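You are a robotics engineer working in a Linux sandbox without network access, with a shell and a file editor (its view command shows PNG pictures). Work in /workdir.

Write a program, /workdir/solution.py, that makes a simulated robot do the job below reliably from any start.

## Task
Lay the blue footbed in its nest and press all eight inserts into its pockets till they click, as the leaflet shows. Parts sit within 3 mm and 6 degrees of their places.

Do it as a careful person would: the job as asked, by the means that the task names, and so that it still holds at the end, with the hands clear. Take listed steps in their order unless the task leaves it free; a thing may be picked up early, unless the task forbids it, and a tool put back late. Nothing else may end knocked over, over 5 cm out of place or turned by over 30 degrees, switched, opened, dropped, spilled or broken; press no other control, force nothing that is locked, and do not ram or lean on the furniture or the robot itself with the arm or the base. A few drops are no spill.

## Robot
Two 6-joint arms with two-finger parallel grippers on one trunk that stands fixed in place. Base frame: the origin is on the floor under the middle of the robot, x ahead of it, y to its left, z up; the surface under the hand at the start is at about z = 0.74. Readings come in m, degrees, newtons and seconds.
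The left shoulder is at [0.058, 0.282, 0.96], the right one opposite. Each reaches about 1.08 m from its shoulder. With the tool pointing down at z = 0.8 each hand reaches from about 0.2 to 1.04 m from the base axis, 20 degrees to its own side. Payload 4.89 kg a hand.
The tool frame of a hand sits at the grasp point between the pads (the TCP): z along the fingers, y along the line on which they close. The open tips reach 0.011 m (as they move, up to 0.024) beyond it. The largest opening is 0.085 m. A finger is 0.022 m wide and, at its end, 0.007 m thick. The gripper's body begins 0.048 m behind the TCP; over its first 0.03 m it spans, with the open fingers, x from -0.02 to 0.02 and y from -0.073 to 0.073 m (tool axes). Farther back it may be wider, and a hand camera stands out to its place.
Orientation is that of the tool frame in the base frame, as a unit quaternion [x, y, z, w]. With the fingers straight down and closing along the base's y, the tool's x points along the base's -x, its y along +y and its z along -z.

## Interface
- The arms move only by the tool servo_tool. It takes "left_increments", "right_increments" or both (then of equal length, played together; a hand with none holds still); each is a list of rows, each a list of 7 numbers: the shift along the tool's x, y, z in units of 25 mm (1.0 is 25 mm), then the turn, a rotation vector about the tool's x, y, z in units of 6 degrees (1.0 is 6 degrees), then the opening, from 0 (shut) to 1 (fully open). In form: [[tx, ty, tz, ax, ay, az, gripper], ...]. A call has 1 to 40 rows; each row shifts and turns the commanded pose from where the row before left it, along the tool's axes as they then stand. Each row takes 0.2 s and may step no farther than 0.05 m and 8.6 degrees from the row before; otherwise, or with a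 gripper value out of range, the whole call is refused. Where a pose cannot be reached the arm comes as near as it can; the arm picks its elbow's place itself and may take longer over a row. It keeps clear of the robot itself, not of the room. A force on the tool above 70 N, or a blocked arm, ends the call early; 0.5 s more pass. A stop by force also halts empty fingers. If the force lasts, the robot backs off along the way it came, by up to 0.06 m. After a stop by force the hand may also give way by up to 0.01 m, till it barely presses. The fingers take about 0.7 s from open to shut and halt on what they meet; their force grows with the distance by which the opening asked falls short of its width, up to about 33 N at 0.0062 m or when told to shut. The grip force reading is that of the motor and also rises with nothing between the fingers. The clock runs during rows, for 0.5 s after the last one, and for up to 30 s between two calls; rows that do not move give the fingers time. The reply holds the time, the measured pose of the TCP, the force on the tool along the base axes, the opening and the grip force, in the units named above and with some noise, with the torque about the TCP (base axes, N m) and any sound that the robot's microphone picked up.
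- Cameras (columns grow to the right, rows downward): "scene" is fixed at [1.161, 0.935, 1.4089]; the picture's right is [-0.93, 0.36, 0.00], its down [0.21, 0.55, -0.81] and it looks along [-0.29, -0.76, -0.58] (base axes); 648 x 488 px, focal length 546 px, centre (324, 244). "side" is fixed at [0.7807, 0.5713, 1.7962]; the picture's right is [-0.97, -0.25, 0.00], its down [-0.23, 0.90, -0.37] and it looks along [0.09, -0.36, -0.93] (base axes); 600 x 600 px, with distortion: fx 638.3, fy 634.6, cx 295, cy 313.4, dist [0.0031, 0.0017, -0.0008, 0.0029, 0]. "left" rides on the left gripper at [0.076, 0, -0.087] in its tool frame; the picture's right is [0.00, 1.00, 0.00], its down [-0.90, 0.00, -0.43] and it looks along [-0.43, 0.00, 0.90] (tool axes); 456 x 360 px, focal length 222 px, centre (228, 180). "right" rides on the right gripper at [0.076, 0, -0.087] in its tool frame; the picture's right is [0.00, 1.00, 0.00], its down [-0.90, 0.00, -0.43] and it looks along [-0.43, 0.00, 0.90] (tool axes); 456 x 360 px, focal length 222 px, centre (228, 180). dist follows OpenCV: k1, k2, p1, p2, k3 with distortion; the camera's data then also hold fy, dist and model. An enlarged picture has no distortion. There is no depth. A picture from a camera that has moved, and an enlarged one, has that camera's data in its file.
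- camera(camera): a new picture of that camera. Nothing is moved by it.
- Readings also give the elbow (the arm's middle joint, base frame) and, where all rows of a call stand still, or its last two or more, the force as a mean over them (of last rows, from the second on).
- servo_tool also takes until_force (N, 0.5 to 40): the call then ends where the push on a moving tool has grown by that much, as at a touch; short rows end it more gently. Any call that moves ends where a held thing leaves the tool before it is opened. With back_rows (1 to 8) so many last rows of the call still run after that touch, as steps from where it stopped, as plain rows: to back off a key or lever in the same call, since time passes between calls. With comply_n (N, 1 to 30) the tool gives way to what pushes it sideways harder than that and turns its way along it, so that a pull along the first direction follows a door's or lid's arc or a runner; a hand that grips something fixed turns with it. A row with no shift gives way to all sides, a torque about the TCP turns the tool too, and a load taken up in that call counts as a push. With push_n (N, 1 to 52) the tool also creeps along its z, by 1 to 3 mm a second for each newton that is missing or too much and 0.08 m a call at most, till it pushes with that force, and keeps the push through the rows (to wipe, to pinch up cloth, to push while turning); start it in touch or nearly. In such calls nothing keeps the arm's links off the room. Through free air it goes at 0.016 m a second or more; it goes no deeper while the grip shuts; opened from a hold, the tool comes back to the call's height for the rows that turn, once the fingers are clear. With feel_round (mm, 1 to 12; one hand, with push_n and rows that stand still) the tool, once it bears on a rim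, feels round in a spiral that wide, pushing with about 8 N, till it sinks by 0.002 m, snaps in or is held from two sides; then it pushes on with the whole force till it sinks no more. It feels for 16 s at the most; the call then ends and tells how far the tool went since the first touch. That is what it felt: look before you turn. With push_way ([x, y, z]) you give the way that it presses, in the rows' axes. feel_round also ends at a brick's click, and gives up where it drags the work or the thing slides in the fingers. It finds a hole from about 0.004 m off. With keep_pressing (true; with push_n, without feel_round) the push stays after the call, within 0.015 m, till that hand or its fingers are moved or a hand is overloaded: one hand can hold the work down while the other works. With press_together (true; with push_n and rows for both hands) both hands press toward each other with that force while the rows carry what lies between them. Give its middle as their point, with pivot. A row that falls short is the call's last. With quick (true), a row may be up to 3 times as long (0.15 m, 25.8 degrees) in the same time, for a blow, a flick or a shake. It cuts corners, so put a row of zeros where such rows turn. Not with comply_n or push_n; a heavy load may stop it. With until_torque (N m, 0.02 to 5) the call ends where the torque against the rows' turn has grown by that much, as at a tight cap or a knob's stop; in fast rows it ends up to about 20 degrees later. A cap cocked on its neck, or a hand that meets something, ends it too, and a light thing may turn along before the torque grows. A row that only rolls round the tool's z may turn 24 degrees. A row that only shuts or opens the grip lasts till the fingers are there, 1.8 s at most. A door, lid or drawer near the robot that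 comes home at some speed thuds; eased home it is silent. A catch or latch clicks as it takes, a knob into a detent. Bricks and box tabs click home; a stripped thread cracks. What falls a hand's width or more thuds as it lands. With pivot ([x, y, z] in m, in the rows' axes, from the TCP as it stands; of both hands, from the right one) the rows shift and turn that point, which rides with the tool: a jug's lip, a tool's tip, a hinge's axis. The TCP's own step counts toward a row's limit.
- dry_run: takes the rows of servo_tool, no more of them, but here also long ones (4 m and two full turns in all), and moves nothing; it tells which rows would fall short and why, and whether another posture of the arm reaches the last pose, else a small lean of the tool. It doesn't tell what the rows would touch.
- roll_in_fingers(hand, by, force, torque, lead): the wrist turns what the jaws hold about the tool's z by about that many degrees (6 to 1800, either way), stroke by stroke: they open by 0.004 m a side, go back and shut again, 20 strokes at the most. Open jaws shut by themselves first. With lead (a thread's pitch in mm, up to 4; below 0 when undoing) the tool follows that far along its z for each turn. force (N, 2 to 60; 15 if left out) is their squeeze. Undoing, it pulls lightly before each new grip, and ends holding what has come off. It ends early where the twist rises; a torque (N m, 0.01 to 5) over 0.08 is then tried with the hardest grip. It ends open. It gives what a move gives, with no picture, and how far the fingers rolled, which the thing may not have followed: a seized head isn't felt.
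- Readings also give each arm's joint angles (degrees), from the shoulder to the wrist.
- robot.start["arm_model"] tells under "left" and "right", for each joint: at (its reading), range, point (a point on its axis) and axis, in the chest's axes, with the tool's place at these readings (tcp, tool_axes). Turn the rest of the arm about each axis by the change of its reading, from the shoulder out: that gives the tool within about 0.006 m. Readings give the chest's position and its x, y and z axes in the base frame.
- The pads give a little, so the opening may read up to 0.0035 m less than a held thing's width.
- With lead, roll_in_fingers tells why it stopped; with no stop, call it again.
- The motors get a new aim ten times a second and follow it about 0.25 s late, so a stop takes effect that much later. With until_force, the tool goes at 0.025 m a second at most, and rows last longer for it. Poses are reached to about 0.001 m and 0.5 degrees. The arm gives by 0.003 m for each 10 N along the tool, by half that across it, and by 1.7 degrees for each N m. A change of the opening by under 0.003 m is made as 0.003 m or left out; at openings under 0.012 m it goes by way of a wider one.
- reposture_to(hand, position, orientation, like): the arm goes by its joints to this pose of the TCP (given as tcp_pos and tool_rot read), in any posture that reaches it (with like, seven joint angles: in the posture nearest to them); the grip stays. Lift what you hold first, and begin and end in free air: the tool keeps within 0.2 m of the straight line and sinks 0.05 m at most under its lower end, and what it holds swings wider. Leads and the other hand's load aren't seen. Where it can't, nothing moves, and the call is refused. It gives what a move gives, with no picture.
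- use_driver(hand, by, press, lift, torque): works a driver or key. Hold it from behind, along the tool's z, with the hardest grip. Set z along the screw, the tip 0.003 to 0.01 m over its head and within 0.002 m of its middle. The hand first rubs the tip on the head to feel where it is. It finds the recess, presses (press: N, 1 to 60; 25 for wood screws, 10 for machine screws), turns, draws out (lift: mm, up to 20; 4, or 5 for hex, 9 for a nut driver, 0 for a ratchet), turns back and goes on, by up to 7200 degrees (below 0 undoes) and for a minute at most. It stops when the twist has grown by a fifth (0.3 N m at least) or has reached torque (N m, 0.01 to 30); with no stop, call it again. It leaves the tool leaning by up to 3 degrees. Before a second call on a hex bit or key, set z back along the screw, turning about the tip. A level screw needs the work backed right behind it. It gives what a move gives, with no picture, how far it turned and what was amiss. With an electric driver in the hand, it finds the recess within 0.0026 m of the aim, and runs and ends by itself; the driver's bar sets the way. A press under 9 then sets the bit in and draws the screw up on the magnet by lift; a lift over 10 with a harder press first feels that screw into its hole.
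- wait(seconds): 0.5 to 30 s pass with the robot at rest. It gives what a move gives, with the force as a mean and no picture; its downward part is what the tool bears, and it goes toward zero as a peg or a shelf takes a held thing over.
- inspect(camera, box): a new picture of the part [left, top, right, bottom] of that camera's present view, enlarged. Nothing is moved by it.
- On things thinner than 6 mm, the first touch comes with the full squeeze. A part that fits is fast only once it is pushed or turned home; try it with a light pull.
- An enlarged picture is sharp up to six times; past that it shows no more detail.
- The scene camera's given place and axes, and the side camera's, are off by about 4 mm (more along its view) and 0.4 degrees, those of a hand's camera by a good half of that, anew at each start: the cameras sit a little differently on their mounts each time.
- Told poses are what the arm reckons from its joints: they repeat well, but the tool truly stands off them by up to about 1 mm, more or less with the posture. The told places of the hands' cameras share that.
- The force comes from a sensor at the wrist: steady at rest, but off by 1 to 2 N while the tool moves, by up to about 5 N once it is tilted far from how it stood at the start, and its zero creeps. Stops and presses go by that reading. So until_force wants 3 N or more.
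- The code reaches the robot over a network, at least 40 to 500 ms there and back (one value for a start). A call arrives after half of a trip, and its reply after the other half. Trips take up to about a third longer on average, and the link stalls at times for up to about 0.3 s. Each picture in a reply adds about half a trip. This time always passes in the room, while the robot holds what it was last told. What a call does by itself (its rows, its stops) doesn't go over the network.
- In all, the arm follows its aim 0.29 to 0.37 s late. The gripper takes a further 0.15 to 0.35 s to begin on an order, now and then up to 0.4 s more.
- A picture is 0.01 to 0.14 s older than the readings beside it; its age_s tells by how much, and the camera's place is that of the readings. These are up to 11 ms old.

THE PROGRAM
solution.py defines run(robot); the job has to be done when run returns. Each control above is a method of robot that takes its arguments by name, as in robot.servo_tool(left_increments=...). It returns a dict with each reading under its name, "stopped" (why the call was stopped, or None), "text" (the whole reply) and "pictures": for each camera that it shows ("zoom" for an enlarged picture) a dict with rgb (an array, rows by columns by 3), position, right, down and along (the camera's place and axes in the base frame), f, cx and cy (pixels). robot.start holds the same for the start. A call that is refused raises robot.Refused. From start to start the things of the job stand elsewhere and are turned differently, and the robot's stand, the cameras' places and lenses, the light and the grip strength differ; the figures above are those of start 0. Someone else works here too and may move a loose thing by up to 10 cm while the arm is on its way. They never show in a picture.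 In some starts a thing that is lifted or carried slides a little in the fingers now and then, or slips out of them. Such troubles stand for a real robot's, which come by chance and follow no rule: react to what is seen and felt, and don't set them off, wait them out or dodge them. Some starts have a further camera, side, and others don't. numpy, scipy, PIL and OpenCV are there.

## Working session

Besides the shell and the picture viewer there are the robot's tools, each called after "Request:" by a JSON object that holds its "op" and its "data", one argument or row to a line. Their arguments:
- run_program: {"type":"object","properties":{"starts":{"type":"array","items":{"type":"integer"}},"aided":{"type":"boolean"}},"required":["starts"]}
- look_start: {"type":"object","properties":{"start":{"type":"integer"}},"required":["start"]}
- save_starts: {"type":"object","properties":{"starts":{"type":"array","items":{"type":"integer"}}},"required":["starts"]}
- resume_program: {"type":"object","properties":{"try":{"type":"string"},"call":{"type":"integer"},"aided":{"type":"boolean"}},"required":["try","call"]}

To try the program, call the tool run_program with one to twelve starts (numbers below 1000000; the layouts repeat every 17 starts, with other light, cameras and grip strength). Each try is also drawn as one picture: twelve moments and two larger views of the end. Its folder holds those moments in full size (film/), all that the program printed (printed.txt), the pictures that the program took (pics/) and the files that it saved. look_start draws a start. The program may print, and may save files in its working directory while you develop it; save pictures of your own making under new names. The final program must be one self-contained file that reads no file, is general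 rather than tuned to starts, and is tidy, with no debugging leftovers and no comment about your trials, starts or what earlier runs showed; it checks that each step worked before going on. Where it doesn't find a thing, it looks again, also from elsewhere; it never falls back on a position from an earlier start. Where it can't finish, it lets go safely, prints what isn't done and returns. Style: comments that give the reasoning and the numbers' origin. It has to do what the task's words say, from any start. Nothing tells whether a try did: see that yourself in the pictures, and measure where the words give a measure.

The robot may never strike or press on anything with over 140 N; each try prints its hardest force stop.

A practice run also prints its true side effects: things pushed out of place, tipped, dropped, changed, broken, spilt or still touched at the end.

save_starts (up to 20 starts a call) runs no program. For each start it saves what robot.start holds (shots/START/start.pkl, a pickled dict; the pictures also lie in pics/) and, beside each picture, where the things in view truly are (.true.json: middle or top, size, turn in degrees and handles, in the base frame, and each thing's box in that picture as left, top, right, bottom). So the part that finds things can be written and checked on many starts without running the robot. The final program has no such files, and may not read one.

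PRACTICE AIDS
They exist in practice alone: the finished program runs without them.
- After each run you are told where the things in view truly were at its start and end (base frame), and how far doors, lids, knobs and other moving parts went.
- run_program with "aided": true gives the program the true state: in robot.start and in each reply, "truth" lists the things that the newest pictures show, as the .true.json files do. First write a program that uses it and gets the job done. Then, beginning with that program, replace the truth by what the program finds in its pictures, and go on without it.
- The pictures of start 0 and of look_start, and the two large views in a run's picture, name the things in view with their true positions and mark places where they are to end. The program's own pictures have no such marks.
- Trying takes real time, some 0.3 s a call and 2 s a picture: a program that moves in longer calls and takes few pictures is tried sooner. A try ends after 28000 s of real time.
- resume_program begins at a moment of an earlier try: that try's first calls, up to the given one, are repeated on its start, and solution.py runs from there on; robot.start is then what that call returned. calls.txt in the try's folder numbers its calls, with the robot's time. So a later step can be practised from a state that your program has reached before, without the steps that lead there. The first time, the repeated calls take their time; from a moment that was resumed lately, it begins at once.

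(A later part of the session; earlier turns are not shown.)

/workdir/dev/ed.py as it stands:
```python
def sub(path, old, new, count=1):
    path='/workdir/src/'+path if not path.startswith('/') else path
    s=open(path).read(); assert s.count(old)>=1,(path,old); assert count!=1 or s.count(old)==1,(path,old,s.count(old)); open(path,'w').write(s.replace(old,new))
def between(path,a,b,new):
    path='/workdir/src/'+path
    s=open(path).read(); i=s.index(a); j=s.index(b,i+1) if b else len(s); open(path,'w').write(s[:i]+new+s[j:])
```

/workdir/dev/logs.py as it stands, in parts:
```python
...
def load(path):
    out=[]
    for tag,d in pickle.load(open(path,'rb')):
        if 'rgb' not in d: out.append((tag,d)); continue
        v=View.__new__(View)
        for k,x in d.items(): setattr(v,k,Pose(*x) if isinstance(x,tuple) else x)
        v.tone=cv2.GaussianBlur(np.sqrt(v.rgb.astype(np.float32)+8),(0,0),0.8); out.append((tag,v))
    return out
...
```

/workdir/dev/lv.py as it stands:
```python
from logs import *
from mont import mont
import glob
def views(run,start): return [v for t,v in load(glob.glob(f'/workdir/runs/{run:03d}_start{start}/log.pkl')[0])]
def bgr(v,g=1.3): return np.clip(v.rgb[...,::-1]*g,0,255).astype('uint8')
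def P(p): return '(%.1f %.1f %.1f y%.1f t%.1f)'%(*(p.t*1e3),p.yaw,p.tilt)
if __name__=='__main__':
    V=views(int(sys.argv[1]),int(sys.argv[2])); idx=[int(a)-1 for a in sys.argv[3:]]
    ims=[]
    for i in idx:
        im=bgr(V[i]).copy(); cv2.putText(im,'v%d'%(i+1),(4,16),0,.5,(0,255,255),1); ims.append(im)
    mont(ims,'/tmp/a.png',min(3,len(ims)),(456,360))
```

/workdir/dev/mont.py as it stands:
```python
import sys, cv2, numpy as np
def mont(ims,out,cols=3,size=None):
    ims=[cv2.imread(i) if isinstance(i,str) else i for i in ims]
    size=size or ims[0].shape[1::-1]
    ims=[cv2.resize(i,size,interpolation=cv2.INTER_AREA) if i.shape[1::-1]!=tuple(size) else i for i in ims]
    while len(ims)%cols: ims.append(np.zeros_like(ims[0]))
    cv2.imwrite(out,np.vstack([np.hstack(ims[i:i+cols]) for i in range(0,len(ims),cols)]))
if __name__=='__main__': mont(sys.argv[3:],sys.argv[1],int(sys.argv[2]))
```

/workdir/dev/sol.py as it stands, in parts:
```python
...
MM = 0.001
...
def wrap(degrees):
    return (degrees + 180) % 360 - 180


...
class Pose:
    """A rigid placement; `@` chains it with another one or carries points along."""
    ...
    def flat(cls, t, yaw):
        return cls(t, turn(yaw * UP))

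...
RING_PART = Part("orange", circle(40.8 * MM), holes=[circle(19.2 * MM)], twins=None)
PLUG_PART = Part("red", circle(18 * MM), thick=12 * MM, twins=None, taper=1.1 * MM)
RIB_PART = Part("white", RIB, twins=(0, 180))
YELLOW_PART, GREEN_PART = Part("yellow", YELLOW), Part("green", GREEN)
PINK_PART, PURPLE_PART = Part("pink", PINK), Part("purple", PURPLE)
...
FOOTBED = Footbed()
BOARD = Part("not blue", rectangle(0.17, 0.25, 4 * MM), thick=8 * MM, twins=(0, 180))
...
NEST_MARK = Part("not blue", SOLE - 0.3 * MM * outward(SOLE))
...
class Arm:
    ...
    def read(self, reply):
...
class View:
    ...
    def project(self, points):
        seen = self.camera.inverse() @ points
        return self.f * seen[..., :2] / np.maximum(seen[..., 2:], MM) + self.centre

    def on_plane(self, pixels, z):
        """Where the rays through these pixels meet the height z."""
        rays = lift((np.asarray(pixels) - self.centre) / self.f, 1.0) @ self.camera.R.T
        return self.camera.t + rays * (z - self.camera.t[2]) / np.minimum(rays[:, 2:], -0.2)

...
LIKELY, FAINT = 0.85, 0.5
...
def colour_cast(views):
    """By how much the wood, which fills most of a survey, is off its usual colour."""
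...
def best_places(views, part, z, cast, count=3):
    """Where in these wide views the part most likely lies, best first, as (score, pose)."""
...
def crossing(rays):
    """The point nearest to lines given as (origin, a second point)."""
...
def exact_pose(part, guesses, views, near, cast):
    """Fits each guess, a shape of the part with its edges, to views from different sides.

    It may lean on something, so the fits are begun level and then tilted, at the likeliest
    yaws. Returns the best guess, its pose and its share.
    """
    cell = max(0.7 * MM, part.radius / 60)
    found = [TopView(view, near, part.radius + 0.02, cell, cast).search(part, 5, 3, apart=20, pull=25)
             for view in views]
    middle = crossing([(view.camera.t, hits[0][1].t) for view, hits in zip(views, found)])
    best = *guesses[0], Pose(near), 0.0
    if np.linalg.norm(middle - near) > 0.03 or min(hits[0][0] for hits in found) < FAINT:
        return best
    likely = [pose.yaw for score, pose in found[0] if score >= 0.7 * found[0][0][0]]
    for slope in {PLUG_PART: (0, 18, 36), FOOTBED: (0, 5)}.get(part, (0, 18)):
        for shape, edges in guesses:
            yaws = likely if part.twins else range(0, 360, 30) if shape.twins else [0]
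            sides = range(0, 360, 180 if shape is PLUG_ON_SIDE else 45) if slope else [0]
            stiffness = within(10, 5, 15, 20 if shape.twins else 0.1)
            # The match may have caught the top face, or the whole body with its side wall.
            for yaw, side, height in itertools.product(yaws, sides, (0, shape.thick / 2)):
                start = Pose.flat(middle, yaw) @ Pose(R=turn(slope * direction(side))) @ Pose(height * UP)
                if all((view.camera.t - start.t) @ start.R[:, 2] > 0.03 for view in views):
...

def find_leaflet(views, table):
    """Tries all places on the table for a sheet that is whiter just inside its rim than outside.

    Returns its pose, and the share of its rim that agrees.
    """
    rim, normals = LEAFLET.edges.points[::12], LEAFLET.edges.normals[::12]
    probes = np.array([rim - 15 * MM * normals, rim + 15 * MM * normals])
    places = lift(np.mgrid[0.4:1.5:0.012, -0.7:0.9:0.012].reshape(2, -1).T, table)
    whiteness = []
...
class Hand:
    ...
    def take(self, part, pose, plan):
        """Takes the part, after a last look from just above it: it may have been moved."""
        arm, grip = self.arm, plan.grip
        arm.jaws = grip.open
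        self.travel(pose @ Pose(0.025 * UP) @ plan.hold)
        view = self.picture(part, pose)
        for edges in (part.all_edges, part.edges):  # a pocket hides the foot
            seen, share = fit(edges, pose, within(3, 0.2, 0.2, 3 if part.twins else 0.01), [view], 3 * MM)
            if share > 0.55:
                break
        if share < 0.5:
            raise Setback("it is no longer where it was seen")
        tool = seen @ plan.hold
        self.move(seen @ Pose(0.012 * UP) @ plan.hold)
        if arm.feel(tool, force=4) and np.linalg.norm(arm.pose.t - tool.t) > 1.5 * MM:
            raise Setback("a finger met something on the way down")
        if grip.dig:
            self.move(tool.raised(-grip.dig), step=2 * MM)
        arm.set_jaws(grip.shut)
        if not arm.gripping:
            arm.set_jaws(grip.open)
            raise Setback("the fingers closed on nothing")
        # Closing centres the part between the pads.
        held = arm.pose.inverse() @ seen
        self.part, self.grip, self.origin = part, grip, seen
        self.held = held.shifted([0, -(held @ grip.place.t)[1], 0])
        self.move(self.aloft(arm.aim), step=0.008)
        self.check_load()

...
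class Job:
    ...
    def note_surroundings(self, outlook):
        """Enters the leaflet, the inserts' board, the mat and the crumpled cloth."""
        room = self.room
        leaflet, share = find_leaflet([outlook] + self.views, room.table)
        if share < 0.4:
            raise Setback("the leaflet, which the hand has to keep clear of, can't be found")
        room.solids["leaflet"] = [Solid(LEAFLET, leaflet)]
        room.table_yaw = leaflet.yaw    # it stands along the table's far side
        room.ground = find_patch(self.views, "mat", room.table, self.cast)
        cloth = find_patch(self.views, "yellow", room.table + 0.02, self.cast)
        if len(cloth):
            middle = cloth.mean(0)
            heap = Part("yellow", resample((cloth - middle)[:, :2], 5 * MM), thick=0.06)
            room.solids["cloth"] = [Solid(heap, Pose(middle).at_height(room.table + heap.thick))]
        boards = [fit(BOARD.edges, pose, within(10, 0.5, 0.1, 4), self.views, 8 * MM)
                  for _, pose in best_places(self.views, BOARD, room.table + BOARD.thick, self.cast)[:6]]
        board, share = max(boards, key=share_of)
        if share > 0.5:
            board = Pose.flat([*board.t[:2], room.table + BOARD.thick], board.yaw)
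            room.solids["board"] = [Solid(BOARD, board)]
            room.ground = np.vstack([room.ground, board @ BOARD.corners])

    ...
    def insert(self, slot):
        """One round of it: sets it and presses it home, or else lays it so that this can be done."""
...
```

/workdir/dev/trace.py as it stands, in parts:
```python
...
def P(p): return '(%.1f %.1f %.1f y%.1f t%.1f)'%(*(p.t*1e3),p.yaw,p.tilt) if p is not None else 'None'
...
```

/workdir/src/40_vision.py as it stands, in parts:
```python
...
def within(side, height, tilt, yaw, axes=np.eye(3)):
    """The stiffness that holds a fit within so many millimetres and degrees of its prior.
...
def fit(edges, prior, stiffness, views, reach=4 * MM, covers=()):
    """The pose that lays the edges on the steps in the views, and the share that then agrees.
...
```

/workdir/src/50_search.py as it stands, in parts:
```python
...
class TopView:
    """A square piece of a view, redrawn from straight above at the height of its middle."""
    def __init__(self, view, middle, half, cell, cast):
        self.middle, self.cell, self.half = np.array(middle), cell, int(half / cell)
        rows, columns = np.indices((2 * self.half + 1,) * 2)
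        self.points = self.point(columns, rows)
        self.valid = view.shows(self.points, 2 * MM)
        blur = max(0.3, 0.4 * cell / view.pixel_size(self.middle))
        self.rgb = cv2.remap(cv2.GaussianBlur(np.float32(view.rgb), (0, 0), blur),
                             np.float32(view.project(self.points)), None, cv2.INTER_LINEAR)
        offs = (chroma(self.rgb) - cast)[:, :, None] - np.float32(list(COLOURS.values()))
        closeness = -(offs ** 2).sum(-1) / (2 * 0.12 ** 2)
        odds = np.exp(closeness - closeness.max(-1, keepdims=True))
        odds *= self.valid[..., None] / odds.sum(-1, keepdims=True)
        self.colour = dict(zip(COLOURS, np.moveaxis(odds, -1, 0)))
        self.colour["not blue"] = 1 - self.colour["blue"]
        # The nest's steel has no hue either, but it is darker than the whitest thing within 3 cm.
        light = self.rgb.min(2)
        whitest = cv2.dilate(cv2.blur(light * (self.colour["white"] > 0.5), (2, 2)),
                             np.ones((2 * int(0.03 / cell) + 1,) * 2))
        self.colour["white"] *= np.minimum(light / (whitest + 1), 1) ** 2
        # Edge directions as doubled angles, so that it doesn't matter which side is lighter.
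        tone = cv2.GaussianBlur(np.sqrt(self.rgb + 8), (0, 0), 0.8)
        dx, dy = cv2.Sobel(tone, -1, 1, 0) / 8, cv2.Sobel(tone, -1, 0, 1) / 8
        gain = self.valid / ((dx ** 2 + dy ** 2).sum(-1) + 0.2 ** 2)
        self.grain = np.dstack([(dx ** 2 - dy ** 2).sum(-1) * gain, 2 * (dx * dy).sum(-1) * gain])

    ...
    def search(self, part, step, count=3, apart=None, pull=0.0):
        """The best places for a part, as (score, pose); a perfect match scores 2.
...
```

```bash
cd /workdir && for s in 200 201 202 203 204 205 206 207 208 209 210 211; do echo -n "$s "; grep " room " runs/025_start$s/trace.txt | tail -1 | grep -o "'board': [^]]*" ; echo; done | grep .; sed -n 48,70p runs/025_start208/trace.txt | cut -c1-200; cd dev; python3 lv.py 25 208 10 11 12 13 21 22 23 24 25
```

```text
200 'board': ['(731.9 -36.6 747.4 y45.5 t0.0)'
201 'board': ['(736.3 -31.4 748.2 y48.7 t0.0)'
202 'board': ['(730.4 104.2 747.7 y45.3 t0.0)'
203 'board': ['(731.1 -38.5 748.1 y45.0 t0.0)'
204 'board': ['(766.3 -2.5 747.5 y44.8 t0.0)'
205 'board': ['(695.5 68.3 748.1 y45.0 t0.0)'
206 'board': ['(729.8 -36.9 748.0 y44.9 t0.0)'
207 'board': ['(767.3 -2.0 747.4 y45.2 t0.0)'
208 'board': ['(1173.2 149.0 748.1 y47.6 t0.0)'
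209 'board': ['(730.3 -37.8 746.4 y44.7 t0.0)'
210 'board': ['(867.8 -267.6 747.8 y135.1 t0.0)'
211 'board': ['(695.4 67.4 747.4 y44.9 t0.0)'
[71 v24]   feel 3.0 True d(0.44 0.64 2.20 | 0.1 -0.2 -0.4) F[0.7, 0.1, 0.1] op 61.2 gf 6.4
[71 v24]   lowered short 2.19 pre [0.44 0.34 0.7 ] goal (835.4 501.4 747.9 y-59.1 t0.1)
[72 v24]   jaws 84.6 F[0.2, 0.0, 0.2] op 84.8 gf 0.1 d(0.44 0.64 0.07 | 0.1 -0.2 -0.4)
[78 v26]  exact blue (837.3 494.4 748.7 y-61.0 t0.2) FOOTBED  0.89
[78 v26]  levelled d(-0.01 -0.08 0.33 | 0.2 -0.1 0.0) 0.88
[78 v26]  in nest False d(0.27 -0.82 12.00 | -0.0 0.0 0.1) 0.05
[82 v27]   feel 4 False d(0.05 0.27 0.56 | 0.4 -0.2 -0.1) F[0.1, 0.4, 0.0] op 84.8 gf 0.1
[83 v27]   jaws 59.6 F[-2.0, -2.0, 6.0] op 61.5 gf 9.4 d(0.25 0.07 3.36 | 0.2 -0.3 -0.3)
[84 v27]  took d(-0.37 1.21 -0.12 | 0.1 0.0 0.1) 0.93 F[0.2, 0.1, -0.7] op 62.0 gf 6.6
[86 v28]  in hand d(-0.60 -0.76 0.02 | -0.0 0.0 -1.0) [0.82 0.82 0.89 0.89 0.85 0.84 0.67 0.74 0.6  0.64 0.84 0.84 0.84 0.91
 0.9  0.9  0.88 0.88 0.88 0.81 0.81 0.79 0.75 0.75 0.69] F[0.5, 0.1, -0.6] op 62.0 gf 7.1
[86 v28]   markfit d(-1.65 1.05 0.00 | 0.0 -0.0 -0.1) 0.97
[88 v29]  in hand d(-3.06 -0.81 1.41 | -0.4 1.7 1.8) [0.65 0.78 0.74 0.79 0.75 0.82 0.71 0.76 0.65 0.65 0.81 0.81 0.56 0.87
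 0.88 0.75 0.94 0.94 0.78 0.93 0.93 0.78 0.86 0.84 0.59] F[-0.3, 0.5, -0.1] op 61.5 gf 5.8
[90 v29]   feel 3.0 False d(-1.10 0.19 1.17 | -0.1 -0.0 -0.1) F[0.4, -0.2, 0.9] op 62.0 gf 6.3
[90 v29]   lowered short 1.19 pre [-1.1   0.19 -0.03] goal (923.7 269.8 760.1 y-131.5 t0.0)
[91 v29]   jaws 84.6 F[-0.1, 0.0, -0.1] op 85.3 gf 0.0 d(-1.00 0.29 -0.03 | -0.1 -0.0 0.1)
[92 v29] == lay the footbed in its nest t 208.5
[96 v31]  exact blue (923.6 267.5 760.8 y-132.0 t0.3) FOOTBED  0.90
[96 v31]  levelled d(-0.06 -0.12 0.24 | -0.0 -0.3 0.1) 0.90
[96 v31]  in nest True d(0.06 0.59 0.01 | -0.0 -0.0 0.5) 0.88
[96 v31] == press in the heel ring t 215.7
[101 v34]  exact orange (655.6 98.5 756.5 y0.0 t0.1) RING_PART  0.95
```

View /tmp/a.png

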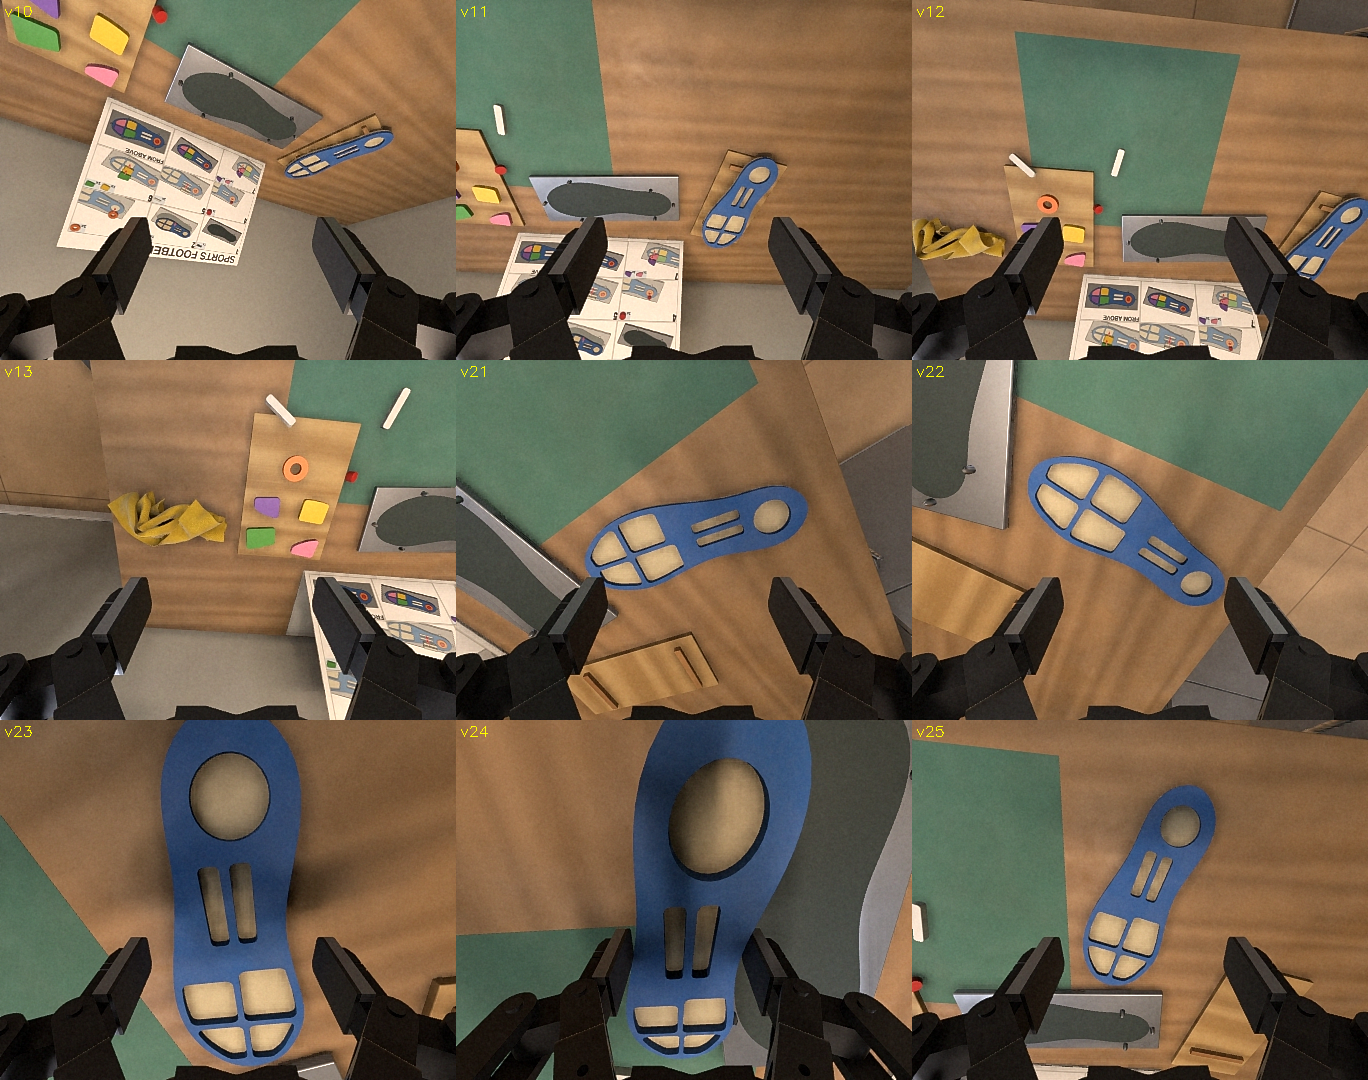

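```bash
cd /workdir && grep -H "jaws 59.6" runs/02[0-5]_*/trace.txt | sed 's/runs\///; s/\/trace.txt//' | cut -c1-140
```

```text
020_start102:[44 v15]   jaws 59.6 F[-1.1, -1.0, 4.8] op 62.1 gf 9.2 d(0.41 0.15 2.32 | -0.0 0.3 0.0)
020_start103:[44 v15]   jaws 59.6 F[-1.6, -1.7, 5.3] op 62.4 gf 8.3 d(0.22 -0.38 2.32 | -0.3 -0.3 -0.1)
020_start104:[44 v15]   jaws 59.6 F[-1.0, -0.4, 5.8] op 62.4 gf 9.5 d(-0.29 0.44 2.64 | -0.3 0.2 -0.2)
020_start105:[46 v16]   jaws 59.6 F[0.5, -0.8, 4.5] op 62.3 gf 7.5 d(0.93 0.27 2.82 | 0.2 -0.1 -0.0)
020_start105:[60 v20]   jaws 59.6 F[-1.4, 1.0, 4.3] op 62.1 gf 8.0 d(0.04 0.41 2.41 | -0.0 -0.4 -0.1)
020_start106:[44 v15]   jaws 59.6 F[-0.6, -2.8, 5.0] op 61.6 gf 9.6 d(0.85 -0.43 2.61 | -0.0 -0.1 -0.2)
020_start107:[44 v15]   jaws 59.6 F[-0.4, -1.0, 4.5] op 64.5 gf 8.8 d(0.09 -0.37 2.34 | 0.3 -0.3 -0.2)
020_start108:[44 v15]   jaws 59.6 F[-1.4, -2.6, 4.7] op 63.6 gf 8.3 d(0.29 -0.41 2.22 | -0.1 -0.2 -0.1)
020_start109:[44 v15]   jaws 59.6 F[1.4, -0.3, 4.9] op 63.2 gf 8.2 d(0.37 0.42 2.73 | 0.3 -0.1 -0.0)
020_start110:[44 v15]   jaws 59.6 F[-1.7, 0.7, 6.0] op 62.4 gf 8.7 d(0.80 0.05 2.24 | 0.1 -0.0 0.0)
020_start111:[44 v15]   jaws 59.6 F[-1.1, 0.3, 4.2] op 61.9 gf 8.7 d(0.36 -0.17 1.39 | 0.2 -0.1 0.0)
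020_start112:[44 v15]   jaws 59.6 F[-1.1, -0.7, 6.0] op 64.3 gf 10.3 d(0.43 -0.73 2.52 | -0.4 0.1 0.1)
020_start118:[46 v16]   jaws 59.6 F[-1.6, 0.3, 5.4] op 62.0 gf 9.0 d(1.00 0.38 2.36 | 0.2 -0.5 -0.2)
021_start120:[53 v19]   jaws 59.6 F[-1.1, 0.1, 5.6] op 63.7 gf 9.9 d(0.06 0.23 2.05 | -0.1 0.0 -0.1)
021_start120:[78 v27]   jaws 59.6 F[-0.2, -0.5, 4.9] op 63.7 gf 10.6 d(0.30 -0.30 2.08 | -0.3 0.0 -0.1)
021_start121:[44 v15]   jaws 59.6 F[-1.2, -1.6, 5.5] op 63.3 gf 8.0 d(0.34 -0.48 2.71 | -0.4 0.2 0.0)
021_start122:[45 v15]   jaws 59.6 F[-1.1, 0.5, 4.6] op 62.3 gf 8.0 d(0.17 0.16 1.73 | 0.3 -0.0 -0.0)
021_start123:[44 v15]   jaws 59.6 F[-1.8, -0.1, 6.2] op 61.5 gf 6.7 d(-0.01 -0.25 2.79 | -0.1 -0.0 0.0)
021_start123:[67 v23]   jaws 59.6 F[-1.1, 0.0, 3.7] op 61.9 gf 5.8 d(-0.07 0.19 2.73 | -0.0 0.1 0.1)
021_start124:[44 v15]   jaws 59.6 F[-0.9, 0.1, 4.8] op 64.1 gf 10.5 d(0.92 -0.00 2.47 | -0.1 -0.2 -0.2)
021_start125:[44 v15]   jaws 59.6 F[-1.6, -1.1, 4.6] op 64.0 gf 9.8 d(0.02 -1.04 1.84 | 0.0 -0.2 0.1)
021_start125:[59 v19]   jaws 59.6 F[-1.8, -0.3, 5.4] op 61.6 gf 7.2 d(0.18 0.40 2.27 | -0.1 -0.1 0.1)
021_start126:[44 v15]   jaws 59.6 F[-1.7, -0.2, 5.7] op 61.9 gf 6.5 d(0.31 0.05 3.52 | -0.1 -0.3 -0.3)
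021_start126:[67 v23]   jaws 59.6 F[-0.8, 0.3, 5.0] op 61.9 gf 6.2 d(0.64 -0.06 2.13 | 0.1 -0.5 0.0)
021_start130:[44 v15]   jaws 59.6 F[-1.0, -2.3, 5.5] op 62.4 gf 8.1 d(0.13 -0.35 3.07 | -0.2 -0.0 -0.1)
022_start109:[44 v15]   jaws 59.6 F[-0.8, 0.0, 5.1] op 64.4 gf 10.6 d(-0.09 0.42 2.24 | -0.2 -0.2 -0.2)
022_start110:[64 v23]   jaws 59.6 F[-1.8, -0.2, 4.9] op 62.9 gf 8.2 d(-0.35 -0.14 1.87 | -0.0 0.0 0.2)
022_start111:[44 v15]   jaws 59.6 F[1.5, 0.2, 3.5] op 62.5 gf 8.4 d(0.48 -0.34 2.57 | 0.1 -0.1 -0.1)
023_start121:[44 v15]   jaws 59.6 F[-1.3, 0.4, 3.8] op 63.3 gf 7.5 d(0.65 0.18 1.85 | 0.1 -0.0 -0.0)
023_start122:[53 v19]   jaws 59.6 F[-1.3, 0.1, 5.0] op 62.3 gf 7.3 d(0.15 -0.18 3.05 | 0.2 -0.1 -0.0)
023_start123:[44 v16]   jaws 59.6 F[0.0, 0.2, 4.0] op 62.9 gf 8.3 d(-0.34 -0.36 2.18 | -0.1 -0.2 -0.2)
023_start124:[44 v15]   jaws 59.6 F[-1.1, 0.6, 5.2] op 62.3 gf 8.6 d(0.87 -0.33 2.30 | -0.2 0.3 -0.2)
023_start125:[44 v15]   jaws 59.6 F[-1.3, -0.8, 7.1] op 63.6 gf 8.8 d(-1.01 -0.07 3.40 | 0.1 -0.0 -0.1)
023_start125:[59 v19]   jaws 59.6 F[0.2, 0.0, 4.7] op 62.0 gf 6.5 d(-0.83 0.48 2.14 | -0.2 0.1 -0.2)
023_start126:[44 v15]   jaws 59.6 F[-1.1, 0.3, 5.1] op 62.9 gf 8.1 d(-0.02 0.48 2.79 | -0.1 -0.2 -0.1)
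023_start126:[59 v19]   jaws 59.6 F[2.2, -0.5, 3.8] op 61.7 gf 9.0 d(0.54 -0.14 2.52 | 0.3 -0.2 -0.1)
024_start120:[81 v28]   jaws 59.6 F[-0.7, -1.2, 4.8] op 63.7 gf 10.4 d(-0.01 0.13 2.04 | 0.2 -0.0 0.2)
024_start121:[44 v15]   jaws 59.6 F[-1.5, -0.2, 4.9] op 63.3 gf 9.9 d(0.67 -0.30 3.09 | -0.1 0.0 0.1)
024_start121:[57 v18]   jaws 59.6 F[-1.6, 1.0, 4.4] op 63.3 gf 7.4 d(-0.34 -0.30 1.85 | -0.2 0.5 -0.2)
024_start122:[47 v16]   jaws 59.6 F[-1.5, -0.2, 5.5] op 62.3 gf 7.8 d(0.59 0.08 3.60 | 0.1 -0.1 -0.2)
024_start125:[69 v23]   jaws 59.6 F[-0.9, -0.7, 5.9] op 61.6 gf 8.5 d(0.18 -0.34 2.57 | -0.1 0.1 -0.1)
024_start126:[44 v15]   jaws 59.6 F[-1.5, 0.2, 6.2] op 61.7 gf 9.4 d(0.39 0.46 3.04 | 0.2 -0.2 0.2)
024_start126:[59 v19]   jaws 59.6 F[-0.4, -0.2, 3.8] op 61.9 gf 7.4 d(-0.08 0.22 2.68 | 0.2 0.1 0.0)
024_start130:[44 v15]   jaws 59.6 F[-1.3, 0.1, 5.9] op 62.4 gf 8.0 d(-0.12 -0.25 3.58 | 0.1 -0.0 -0.0)
025_start200:[45 v15]   jaws 59.6 F[1.0, -0.3, 5.2] op 62.1 gf 7.3 d(0.72 0.03 2.40 | 0.0 -0.2 0.0)
025_start201:[44 v15]   jaws 59.6 F[-0.6, 0.1, 4.7] op 61.6 gf 8.8 d(0.64 -0.23 2.69 | -0.0 -0.3 -0.3)
025_start202:[44 v15]   jaws 59.6 F[-0.8, -0.3, 4.5] op 64.3 gf 7.9 d(0.53 -0.27 1.52 | 0.2 0.0 -0.2)
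025_start203:[46 v16]   jaws 59.6 F[0.3, 0.8, 4.8] op 64.0 gf 8.8 d(0.45 -0.58 2.34 | 0.2 0.0 -0.2)
025_start204:[44 v15]   jaws 59.6 F[-1.2, -0.1, 5.6] op 62.4 gf 8.7 d(0.41 0.25 2.55 | -0.1 -0.1 -0.0)
025_start204:[408 v150]   jaws 59.6 F[0.4, -0.8, 0.8] op 74.0 gf 43.2 d(-0.49 0.39 0.45 | -0.2 0.1 0.1)
025_start205:[44 v15]   jaws 59.6 F[0.0, -2.2, 4.5] op 62.6 gf 7.8 d(-0.23 -0.03 1.64 | -0.3 0.1 -0.1)
025_start206:[44 v15]   jaws 59.6 F[-2.0, 0.3, 6.9] op 61.5 gf 6.9 d(0.58 -0.08 2.37 | -0.0 -0.1 -0.4)
025_start207:[44 v15]   jaws 59.6 F[1.9, 0.8, 3.2] op 62.0 gf 6.3 d(0.35 -0.14 2.23 | 0.0 -0.4 0.1)
025_start208:[64 v23]   jaws 59.6 F[2.3, 0.1, 3.6] op 62.5 gf 8.9 d(0.79 0.14 3.18 | 0.2 -0.1 0.0)
025_start208:[83 v27]   jaws 59.6 F[-2.0, -2.0, 6.0] op 61.5 gf 9.4 d(0.25 0.07 3.36 | 0.2 -0.3 -0.3)
025_start209:[44 v15]   jaws 59.6 F[-0.1, 0.2, 4.7] op 62.0 gf 9.0 d(0.10 -0.03 2.67 | 0.3 -0.1 0.1)
025_start210:[44 v15]   jaws 59.6 F[2.0, -0.4, 6.6] op 62.4 gf 8.4 d(0.90 -0.31 2.53 | 0.1 -0.4 -0.2)
025_start211:[66 v24]   jaws 59.6 F[-1.8, -1.0, 4.9] op 63.2 gf 8.6 d(-0.08 0.42 2.99 | 0.0 -0.1 -0.1)
```

```bash
cd /workdir/dev && cat > t12.py <<'EOF'
from lv import *
import re,time
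for d in sorted(glob.glob('/workdir/runs/02[05]_*')):
    T=open(d+'/trace.txt').read(); V=[v for t,v in load(d+'/log.pkl')]
    n=int(re.findall(r'v(\d+)\]  room',T)[-1]); vs=V[n-7:n-4]; cast=colour_cast(vs)
    ins=[best_places(vs,p,.754,cast,1)[0][1].t for p in (RING_PART,YELLOW_PART,GREEN_PART,PINK_PART,PURPLE_PART)]
    mid=np.median(ins,0)
    c=best_places(vs,BOARD,.748,cast)
    o=[]
    for s,p in c:
        q,sh=fit(BOARD.edges,p,within(10,.5,.1,4),vs,8*MM); o.append('%s%.2f/%.2f'%('*' if np.hypot(*(q.t-mid)[:2])<.1 else '',s,sh))
    print(d[-12:],np.round(mid[:2]*1e3),*o)
EOF
python3 t12.py
```

```text
020_start102 [816. -35.] *0.64/0.47 0.54/0.33 0.51/0.23 0.51/0.00 0.51/0.19 0.51/0.00 0.51/0.29 0.51/0.09 0.51/0.03
020_start103 [734.  65.] 0.57/0.22 *0.53/0.69 0.52/0.30 0.52/0.09 0.51/0.00 0.51/0.12 *0.51/0.12 0.51/0.14 0.51/0.06
020_start104 [801. -46.] *0.63/0.80 0.60/0.49 *0.54/0.80 0.53/0.31 0.53/0.19 0.53/0.32 0.51/0.14 0.51/0.00 0.51/0.17
020_start105 [797. -36.] *0.62/0.78 0.56/0.23 0.55/0.45 0.53/0.35 0.51/0.00 0.51/0.19 0.51/0.06 0.51/0.05 0.50/0.11
020_start106 [722.  34.] *0.72/0.88 *0.55/0.88 0.53/0.28 0.51/0.55 0.51/0.04 0.51/0.00 0.51/0.15 0.51/0.23 *0.51/0.13
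020_start107 [768. -84.] 0.62/0.22 0.60/0.52 0.55/0.75 0.52/0.10 0.51/0.15 0.51/0.00 0.51/0.21 0.51/0.09 0.51/0.04
020_start108 [786. -81.] 0.60/0.56 0.57/0.22 0.55/0.21 0.55/0.74 0.53/0.17 *0.52/0.65 0.51/0.00 0.51/0.16 0.51/0.03
020_start109 [695.  74.] *0.71/0.54 0.54/0.14 *0.52/0.54 0.52/0.16 0.51/0.16 0.51/0.20 0.51/0.28 *0.51/0.14 0.51/0.06
020_start110 [771. -51.] *0.59/0.74 0.57/0.50 *0.56/0.74 0.54/0.23 0.53/0.37 0.52/0.22 0.51/0.00 0.51/0.20 0.51/0.00
020_start111 [761. -63.] 0.60/0.53 *0.54/0.55 0.52/0.25 0.51/0.21 0.51/0.31 0.51/0.00 0.51/0.21 0.51/0.00 0.51/0.00
020_start112 [735.   3.] *0.56/0.71 0.56/0.26 0.55/0.22 0.54/0.30 0.51/0.44 0.51/0.31 0.51/0.00 0.51/0.23 0.51/0.11
020_start118 [768. -74.] *0.64/0.85 0.59/0.55 0.54/0.23 0.52/0.31 *0.52/0.85 0.51/0.00 0.51/0.23 0.51/0.08 0.51/0.05
025_start200 [779. -73.] 0.61/0.55 0.59/0.27 0.54/0.33 0.53/0.41 *0.52/0.67 0.51/0.00 0.51/0.20 0.51/0.00 0.51/0.03
025_start201 [780. -62.] 0.61/0.57 *0.60/0.83 0.55/0.42 0.55/0.22 0.51/0.00 0.51/0.22 0.51/0.00 0.51/0.07 0.51/0.03
025_start202 [790.  99.] 0.59/0.58 0.56/0.21 *0.54/0.73 0.54/0.25 *0.52/0.73 0.52/0.32 0.51/0.00 0.51/0.17 0.51/0.10
025_start203 [769. -75.] *0.65/0.88 0.61/0.57 0.58/0.27 0.55/0.27 *0.53/0.88 0.53/0.28 0.51/0.00 0.51/0.21 0.51/0.12
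025_start204 [811. -39.] *0.67/0.83 *0.56/0.83 0.51/0.00 0.51/0.21 0.51/0.08 0.51/0.36 0.51/0.08 0.51/0.05 0.50/0.12
025_start205 [734.  58.] 0.55/0.18 0.52/0.10 *0.51/0.76 0.51/0.29 0.51/0.00 0.51/0.14 0.51/0.18 *0.51/0.13 0.51/0.05
025_start206 [801. -42.] *0.62/0.87 0.58/0.45 *0.55/0.87 0.54/0.19 0.53/0.41 0.51/0.00 0.51/0.20 0.51/0.07 0.51/0.04
025_start207 [805. -38.] *0.68/0.78 0.51/0.33 0.51/0.22 0.51/0.00 0.51/0.18 0.51/0.00 0.51/0.08 0.51/0.06 0.49/0.10
025_start208 [725.  34.] *0.77/0.60 0.59/0.23 0.59/0.60 0.54/0.11 0.52/0.15 0.52/0.02 0.51/0.22 0.51/0.00 0.49/0.28
025_start209 [766. -86.] 0.62/0.25 0.60/0.55 0.52/0.15 0.51/0.00 0.51/0.23 0.51/0.00 0.51/0.13 0.51/0.00 0.49/0.03
025_start210 [784. -87.] 0.59/0.57 0.57/0.20 0.57/0.23 0.53/0.14 *0.52/0.83 0.52/0.30 0.51/0.08 0.51/0.00 0.51/0.20
025_start211 [695.  71.] *0.76/0.70 0.69/0.17 0.67/0.24 0.66/0.13 0.63/0.25 0.57/0.32 0.51/0.05 0.51/0.28 0.51/0.00
```

```bash
cd /workdir/dev && cat > /tmp/e.py <<'EOF'
import sys; sys.path.insert(0,'/workdir/dev')
from ed import *
sub('50_search.py','''self.colour["not blue"] = 1 - self.colour["blue"]''','''self.colour["not blue"] = -self.colour["blue"]''')
EOF
python3 /tmp/e.py; ./build.sh dev/trace.py; cat > t12.py <<'EOF'
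from lv import *
import re,time
for d in sorted(glob.glob('/workdir/runs/02[05]_*')):
    T=open(d+'/trace.txt').read(); V=[v for t,v in load(d+'/log.pkl')]
    n=int(re.findall(r'v(\d+)\]  room',T)[-1]); vs=V[n-7:n-4]; cast=colour_cast(vs)
    ins=[best_places(vs,p,.754,cast,1)[0][1].t for p in (RING_PART,YELLOW_PART,GREEN_PART,PINK_PART,PURPLE_PART)]
    mid=np.median(ins,0); mid[2]=.748
    c=[h for v in vs for h in TopView(v,mid,.22,3*MM,cast).search(BOARD,4,2,apart=30,pull=1)]
    o=[]
    for s,p in c:
        q,sh=fit(BOARD.edges,p,within(10,.5,.1,4),vs,8*MM); o.append((sh,q,s))
    sh,q,s=max(o,key=lambda x:x[0])
    print(d[-12:],np.round(mid[:2]*1e3),P(q),'%.2f'%sh,'d %.0f'%(np.hypot(*(q.t-mid)[:2])*1e3),['%.2f/%.2f'%(x[2],x[0]) for x in o], ['%.2f'%s for s,p in best_places(vs,NEST_MARK,.752,cast,5)[:5]])
EOF
python3 t12.py
```

```text
020_start102 [816. -35.] (772.6 0.2 747.9 y45.2 t0.0) 0.47 d 56 ['0.51/0.47', '0.42/0.33', '0.65/0.47', '0.48/0.28', '0.23/0.19', '0.15/0.34'] ['0.90', '0.86', '0.75', '0.60', '0.55']
020_start103 [734.  65.] (696.0 71.9 747.9 y45.2 t0.0) 0.69 d 39 ['0.53/0.69', '0.42/0.23', '0.40/0.60', '0.30/0.18', '0.18/0.24', '0.27/0.37'] ['0.91', '0.77', '0.62', '0.60', '0.57']
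020_start104 [801. -46.] (731.0 -35.3 747.8 y45.1 t0.0) 0.80 d 71 ['0.56/0.80', '0.31/0.32', '0.65/0.80', '0.40/0.43', '0.26/0.37', '0.22/0.43'] ['0.86', '0.76', '0.64', '0.62', '0.60']
020_start105 [797. -36.] (761.2 -0.4 747.9 y45.2 t0.0) 0.78 d 50 ['0.48/0.78', '0.36/0.35', '0.65/0.78', '0.43/0.34', '0.22/0.36', '0.12/0.18'] ['0.88', '0.86', '0.73', '0.64', '0.56']
020_start106 [722.  34.] (695.5 69.9 747.9 y44.8 t0.0) 0.88 d 45 ['0.76/0.88', '0.39/0.49', '0.58/0.88', '0.32/0.48', '0.15/0.40', '0.12/0.88'] ['0.90', '0.81', '0.72', '0.65', '0.58']
020_start107 [768. -84.] (729.1 -38.4 748.1 y44.7 t0.0) 0.69 d 60 ['0.52/0.69', '0.34/0.32', '0.53/0.69', '0.32/0.33', '0.21/0.28', '0.16/0.24'] ['0.94', '0.80', '0.68', '0.65', '0.62']
020_start108 [786. -81.] (732.8 -36.1 747.9 y44.8 t0.0) 0.74 d 70 ['0.55/0.74', '0.40/0.49', '0.46/0.74', '0.43/0.37', '0.13/0.19', '0.10/0.20'] ['0.92', '0.87', '0.78', '0.61', '0.57']
020_start109 [695.  74.] (694.8 69.3 747.8 y45.2 t0.0) 0.54 d 4 ['0.71/0.54', '0.38/0.32', '0.54/0.54', '0.34/0.32', '0.23/0.30', '0.24/0.30'] ['0.85', '0.70', '0.61', '0.59', '0.57']
020_start110 [771. -51.] (736.0 -36.1 747.8 y44.0 t0.0) 0.74 d 38 ['0.60/0.74', '0.39/0.40', '0.58/0.74', '0.43/0.52', '0.12/0.18', '0.17/0.29'] ['0.91', '0.88', '0.77', '0.62', '0.56']
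020_start111 [761. -63.] (729.9 -35.0 747.9 y42.1 t0.0) 0.55 d 42 ['0.48/0.55', '0.37/0.38', '0.54/0.55', '0.40/0.47', '0.11/0.24', '0.24/0.44'] ['0.86', '0.86', '0.76', '0.65', '0.57']
020_start112 [735.   3.] (698.9 -0.6 747.8 y45.0 t0.0) 0.71 d 36 ['0.57/0.71', '0.37/0.51', '0.49/0.71', '0.34/0.31', '0.11/0.31', '0.07/0.20'] ['0.84', '0.77', '0.75', '0.57', '0.53']
020_start118 [768. -74.] (732.7 -37.2 747.9 y44.9 t0.0) 0.85 d 51 ['0.54/0.85', '0.37/0.52', '0.65/0.85', '0.38/0.35', '0.21/0.43', '0.23/0.34'] ['0.93', '0.91', '0.82', '0.59', '0.55']
025_start200 [779. -73.] (732.0 -38.0 747.8 y45.7 t0.0) 0.67 d 59 ['0.45/0.67', '0.30/0.27', '0.53/0.67', '0.41/0.45', '0.19/0.40', '0.14/0.20'] ['0.89', '0.88', '0.69', '0.62', '0.59']
025_start201 [780. -62.] (733.4 -32.2 748.0 y48.5 t0.0) 0.83 d 55 ['0.52/0.83', '0.25/0.39', '0.62/0.83', '0.33/0.36', '0.06/0.12', '0.05/0.17'] ['0.80', '0.80', '0.77', '0.56', '0.54']
025_start202 [790.  99.] (730.6 105.3 747.9 y45.3 t0.0) 0.73 d 60 ['0.54/0.73', '0.35/0.27', '0.52/0.73', '0.29/0.25', '0.22/0.37', '0.22/0.32'] ['0.89', '0.84', '0.79', '0.59', '0.58']
025_start203 [769. -75.] (733.6 -39.2 747.9 y45.0 t0.0) 0.88 d 50 ['0.57/0.88', '0.40/0.56', '0.65/0.88', '0.37/0.38', '0.21/0.45', '0.22/0.35'] ['0.90', '0.83', '0.70', '0.57', '0.56']
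025_start204 [811. -39.] (765.2 -2.8 748.2 y44.8 t0.0) 0.83 d 58 ['0.56/0.83', '0.37/0.38', '0.68/0.83', '0.42/0.52', '0.16/0.15', '0.12/0.56'] ['0.93', '0.93', '0.79', '0.62', '0.61']
025_start205 [734.  58.] (695.3 66.4 748.0 y44.8 t0.0) 0.76 d 40 ['0.53/0.76', '0.42/0.22', '0.37/0.76', '0.32/0.20', '0.17/0.21', '0.25/0.30'] ['0.91', '0.78', '0.65', '0.62', '0.56']
025_start206 [801. -42.] (729.7 -30.6 747.9 y44.9 t0.0) 0.87 d 72 ['0.55/0.87', '0.33/0.29', '0.63/0.87', '0.32/0.29', '0.23/0.26', '0.21/0.29'] ['0.87', '0.78', '0.65', '0.60', '0.58']
025_start207 [805. -38.] (768.7 -0.5 748.0 y45.0 t0.0) 0.78 d 52 ['0.50/0.78', '0.40/0.40', '0.69/0.78', '0.43/0.26', '0.21/0.26', '0.12/0.18'] ['0.88', '0.88', '0.79', '0.66', '0.57']
025_start208 [725.  34.] (698.3 69.3 748.1 y45.2 t0.0) 0.60 d 44 ['0.43/0.60', '0.31/0.26', '0.41/0.60', '0.31/0.37', '0.76/0.60', '0.45/0.37'] ['0.84', '0.59', '0.58', '0.57', '0.53']
025_start209 [766. -86.] (727.5 -40.2 747.9 y44.7 t0.0) 0.79 d 60 ['0.52/0.78', '0.34/0.34', '0.52/0.79', '0.33/0.33', '0.21/0.32', '0.15/0.44'] ['0.90', '0.71', '0.69', '0.66', '0.61']
025_start210 [784. -87.] (730.1 -41.3 748.1 y44.8 t0.0) 0.83 d 71 ['0.56/0.83', '0.42/0.49', '0.46/0.83', '0.42/0.49', '0.14/0.19', '0.13/0.26'] ['0.94', '0.89', '0.77', '0.59', '0.58']
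025_start211 [695.  71.] (696.1 65.6 747.8 y45.0 t0.0) 0.70 d 5 ['0.44/0.70', '0.35/0.46', '0.76/0.70', '0.43/0.46', '0.00/0.17', '0.00/0.17'] ['0.82', '0.57', '0.56', '0.54', '0.54']
```

```bash
cd /workdir/dev && cp sol.py sol_old.py && cat > /tmp/e.py <<'EOF'
import sys; sys.path.insert(0,'/workdir/dev')
from ed import *
sub('50_search.py','''def find_leaflet(views, table):''','''def find_board(views, z, cast):
    """The inserts' board is wood on wood, and is sought where most of them lie. Returns pose and share."""
    cushions = RING_PART, YELLOW_PART, GREEN_PART, PINK_PART, PURPLE_PART
    middle = np.median([best_places(views, part, z, cast, 1)[0][1].t for part in cushions], axis=0)
    hits = [TopView(view, middle, 0.22, 3 * MM, cast).search(BOARD, 4, 1, pull=1)[0] for view in views]
    return max((fit(BOARD.edges, pose, within(10, 0.5, 0.1, 4), views, 8 * MM) for _, pose in hits),
               key=share_of)


def find_leaflet(views, table):''')
between('80_job.py','        boards = [fit(BOARD.edges','            board = Pose.flat([*board.t','''        board, share = find_board(self.views, room.table + BOARD.thick, self.cast)
        if share > 0.4:
''')
between('50_search.py','    cell = max(0.7 * MM, part.radius / 60)','    for slope in {PLUG_PART','''    cell, middle, best = max(0.7 * MM, part.radius / 60), near, (*guesses[0], Pose(near), 0.0)
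    for _ in range(2):  # the first round finds the height, without which the stencil's size is off
        tops = [TopView(view, middle, part.radius + 0.02, cell, cast) for view in views]
        found = [top.search(part, 5, 3, apart=20, pull=25) for top in tops]
        middle = crossing([(view.camera.t, hits[0][1].t) for view, hits in zip(views, found)])
        if np.linalg.norm(middle - near) > 0.035 or min(hits[0][0] for hits in found) < FAINT:
            return best
    likely = {round(pose.yaw) % 360 for score, pose in found[0] if score >= 0.7 * found[0][0][0]}
    if part.twins == (0,) and part is not FOOTBED:  # a cushion looks much the same half a turn round
        likely |= {(yaw + 180) % 360 for yaw in likely}
''')
sub('70_hand.py','''        for edges in (part.all_edges, part.edges):  # a pocket hides the foot
            seen, share = fit(edges, pose, within(3, 0.2, 0.2, 3 if part.twins else 0.01), [view], 3 * MM)
''','''        # A pocket hides the foot, and what is stuck in one stands at a height of its own.
        for edges, height in ((part.all_edges, 0.2), (part.edges, 0.2), (part.edges, 2)):
            seen, share = fit(edges, pose, within(3, height, 0.2, 3 if part.twins else 0.01), [view], 3 * MM)
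''')
EOF
python3 /tmp/e.py; ./build.sh dev/trace.py; cat > t13.py <<'EOF'
from lv import *
import re,time,sol,sol_old
K={'yellow':'YELLOW_PART','green':'GREEN_PART','pink':'PINK_PART','purple':'PURPLE_PART','orange':'RING_PART','red':'PLUG_PART','white':'RIB_PART','blue':'FOOTBED'}
for d in sorted(glob.glob(sys.argv[1])):
    T=open(d+'/trace.txt').read(); V=[v for t,v in load(d+'/log.pkl')]
    n=int(re.findall(r'v(\d+)\]  room',T)[-1]); cast=colour_cast(V[n-7:n-4]); out=[]; N=0
    for m in re.finditer(r'v(\d+)\]  exact (\w+) \((\S+) (\S+) (\S+) y(\S+) t(\S+)\) (\w+) (top)? ?([\d.]+)',T):
        n,c,x,y,z,yaw,t,sh,top,s=m.groups(); n=int(n); s=float(s); p=np.array([x,y,z],float)*MM
        if s<.6 or c=='blue': continue
        part=getattr(sol,K[c]); vs=V[n-2:n]; near=vs[0].on_plane([vs[0].project(p)],.754)[0]
        g=[(q,q.all_edges) for q in part.shapes]+([(q,q.edges) for q in part.shapes] if top else [])
        r=exact_pose(part,g,vs,near,cast); N+=1
        dy=abs(wrap(r[2].yaw-float(yaw))) if part.twins==(0,) else 0
        if abs(r[3]-s)>.06 or r[0] is not getattr(sol,sh) or np.linalg.norm(r[2].t-p)>1.5*MM or dy>3: out.append(f'  v{n} {c} was {m.group(0)[m.group(0).index("("):]} now {P(r[2])} {[k for k,x in vars(sol).items() if x is r[0]][0]} {r[3]:.2f}')
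    print(d[-12:],N,*out,sep='\n' if out else ' ',flush=True)
EOF
(timeout 570 python3 t13.py '/workdir/runs/025_*' > /tmp/r1.txt &  timeout 570 python3 t13.py '/workdir/runs/024_*' > /tmp/r2.txt; wait); cat /tmp/r1.txt /tmp/r2.txt
```

```text
025_start200 8
025_start201 8
025_start202 9
025_start203 9
025_start204
24
  v63 yellow was (908.8 244.6 771.9 y-64.6 t3.3) YELLOW_PART  0.67 now (909.1 244.7 771.6 y115.8 t3.9) YELLOW_PART 0.93
025_start205 8
025_start206 10
025_start207 8
025_start208 9
025_start209 10
025_start210 12
025_start211 8
024_start120 22
024_start121
38
  v57 red was (931.5 -31.5 758.7 y-177.1 t3.4) PLUG_ON_SIDE  0.95 now (930.0 -31.6 758.6 y-177.0 t6.5) PLUG_ON_SIDE 0.95
  v107 red was (932.1 -31.1 758.7 y-177.1 t3.6) PLUG_ON_SIDE  0.96 now (930.5 -31.2 758.7 y-176.9 t6.3) PLUG_ON_SIDE 0.96
  v112 red was (930.2 -31.7 758.0 y-176.8 t6.4) PLUG_ON_SIDE  0.93 now (932.0 -31.6 758.0 y-176.9 t5.6) PLUG_ON_SIDE 0.94
024_start122 21
024_start125 16
024_start126
25
  v121 white was (809.1 293.9 758.4 y147.0 t11.1) RIB_PART top 0.65 now (819.8 309.5 764.2 y145.7 t0.5) RIB_PART 0.98
024_start130 26
```

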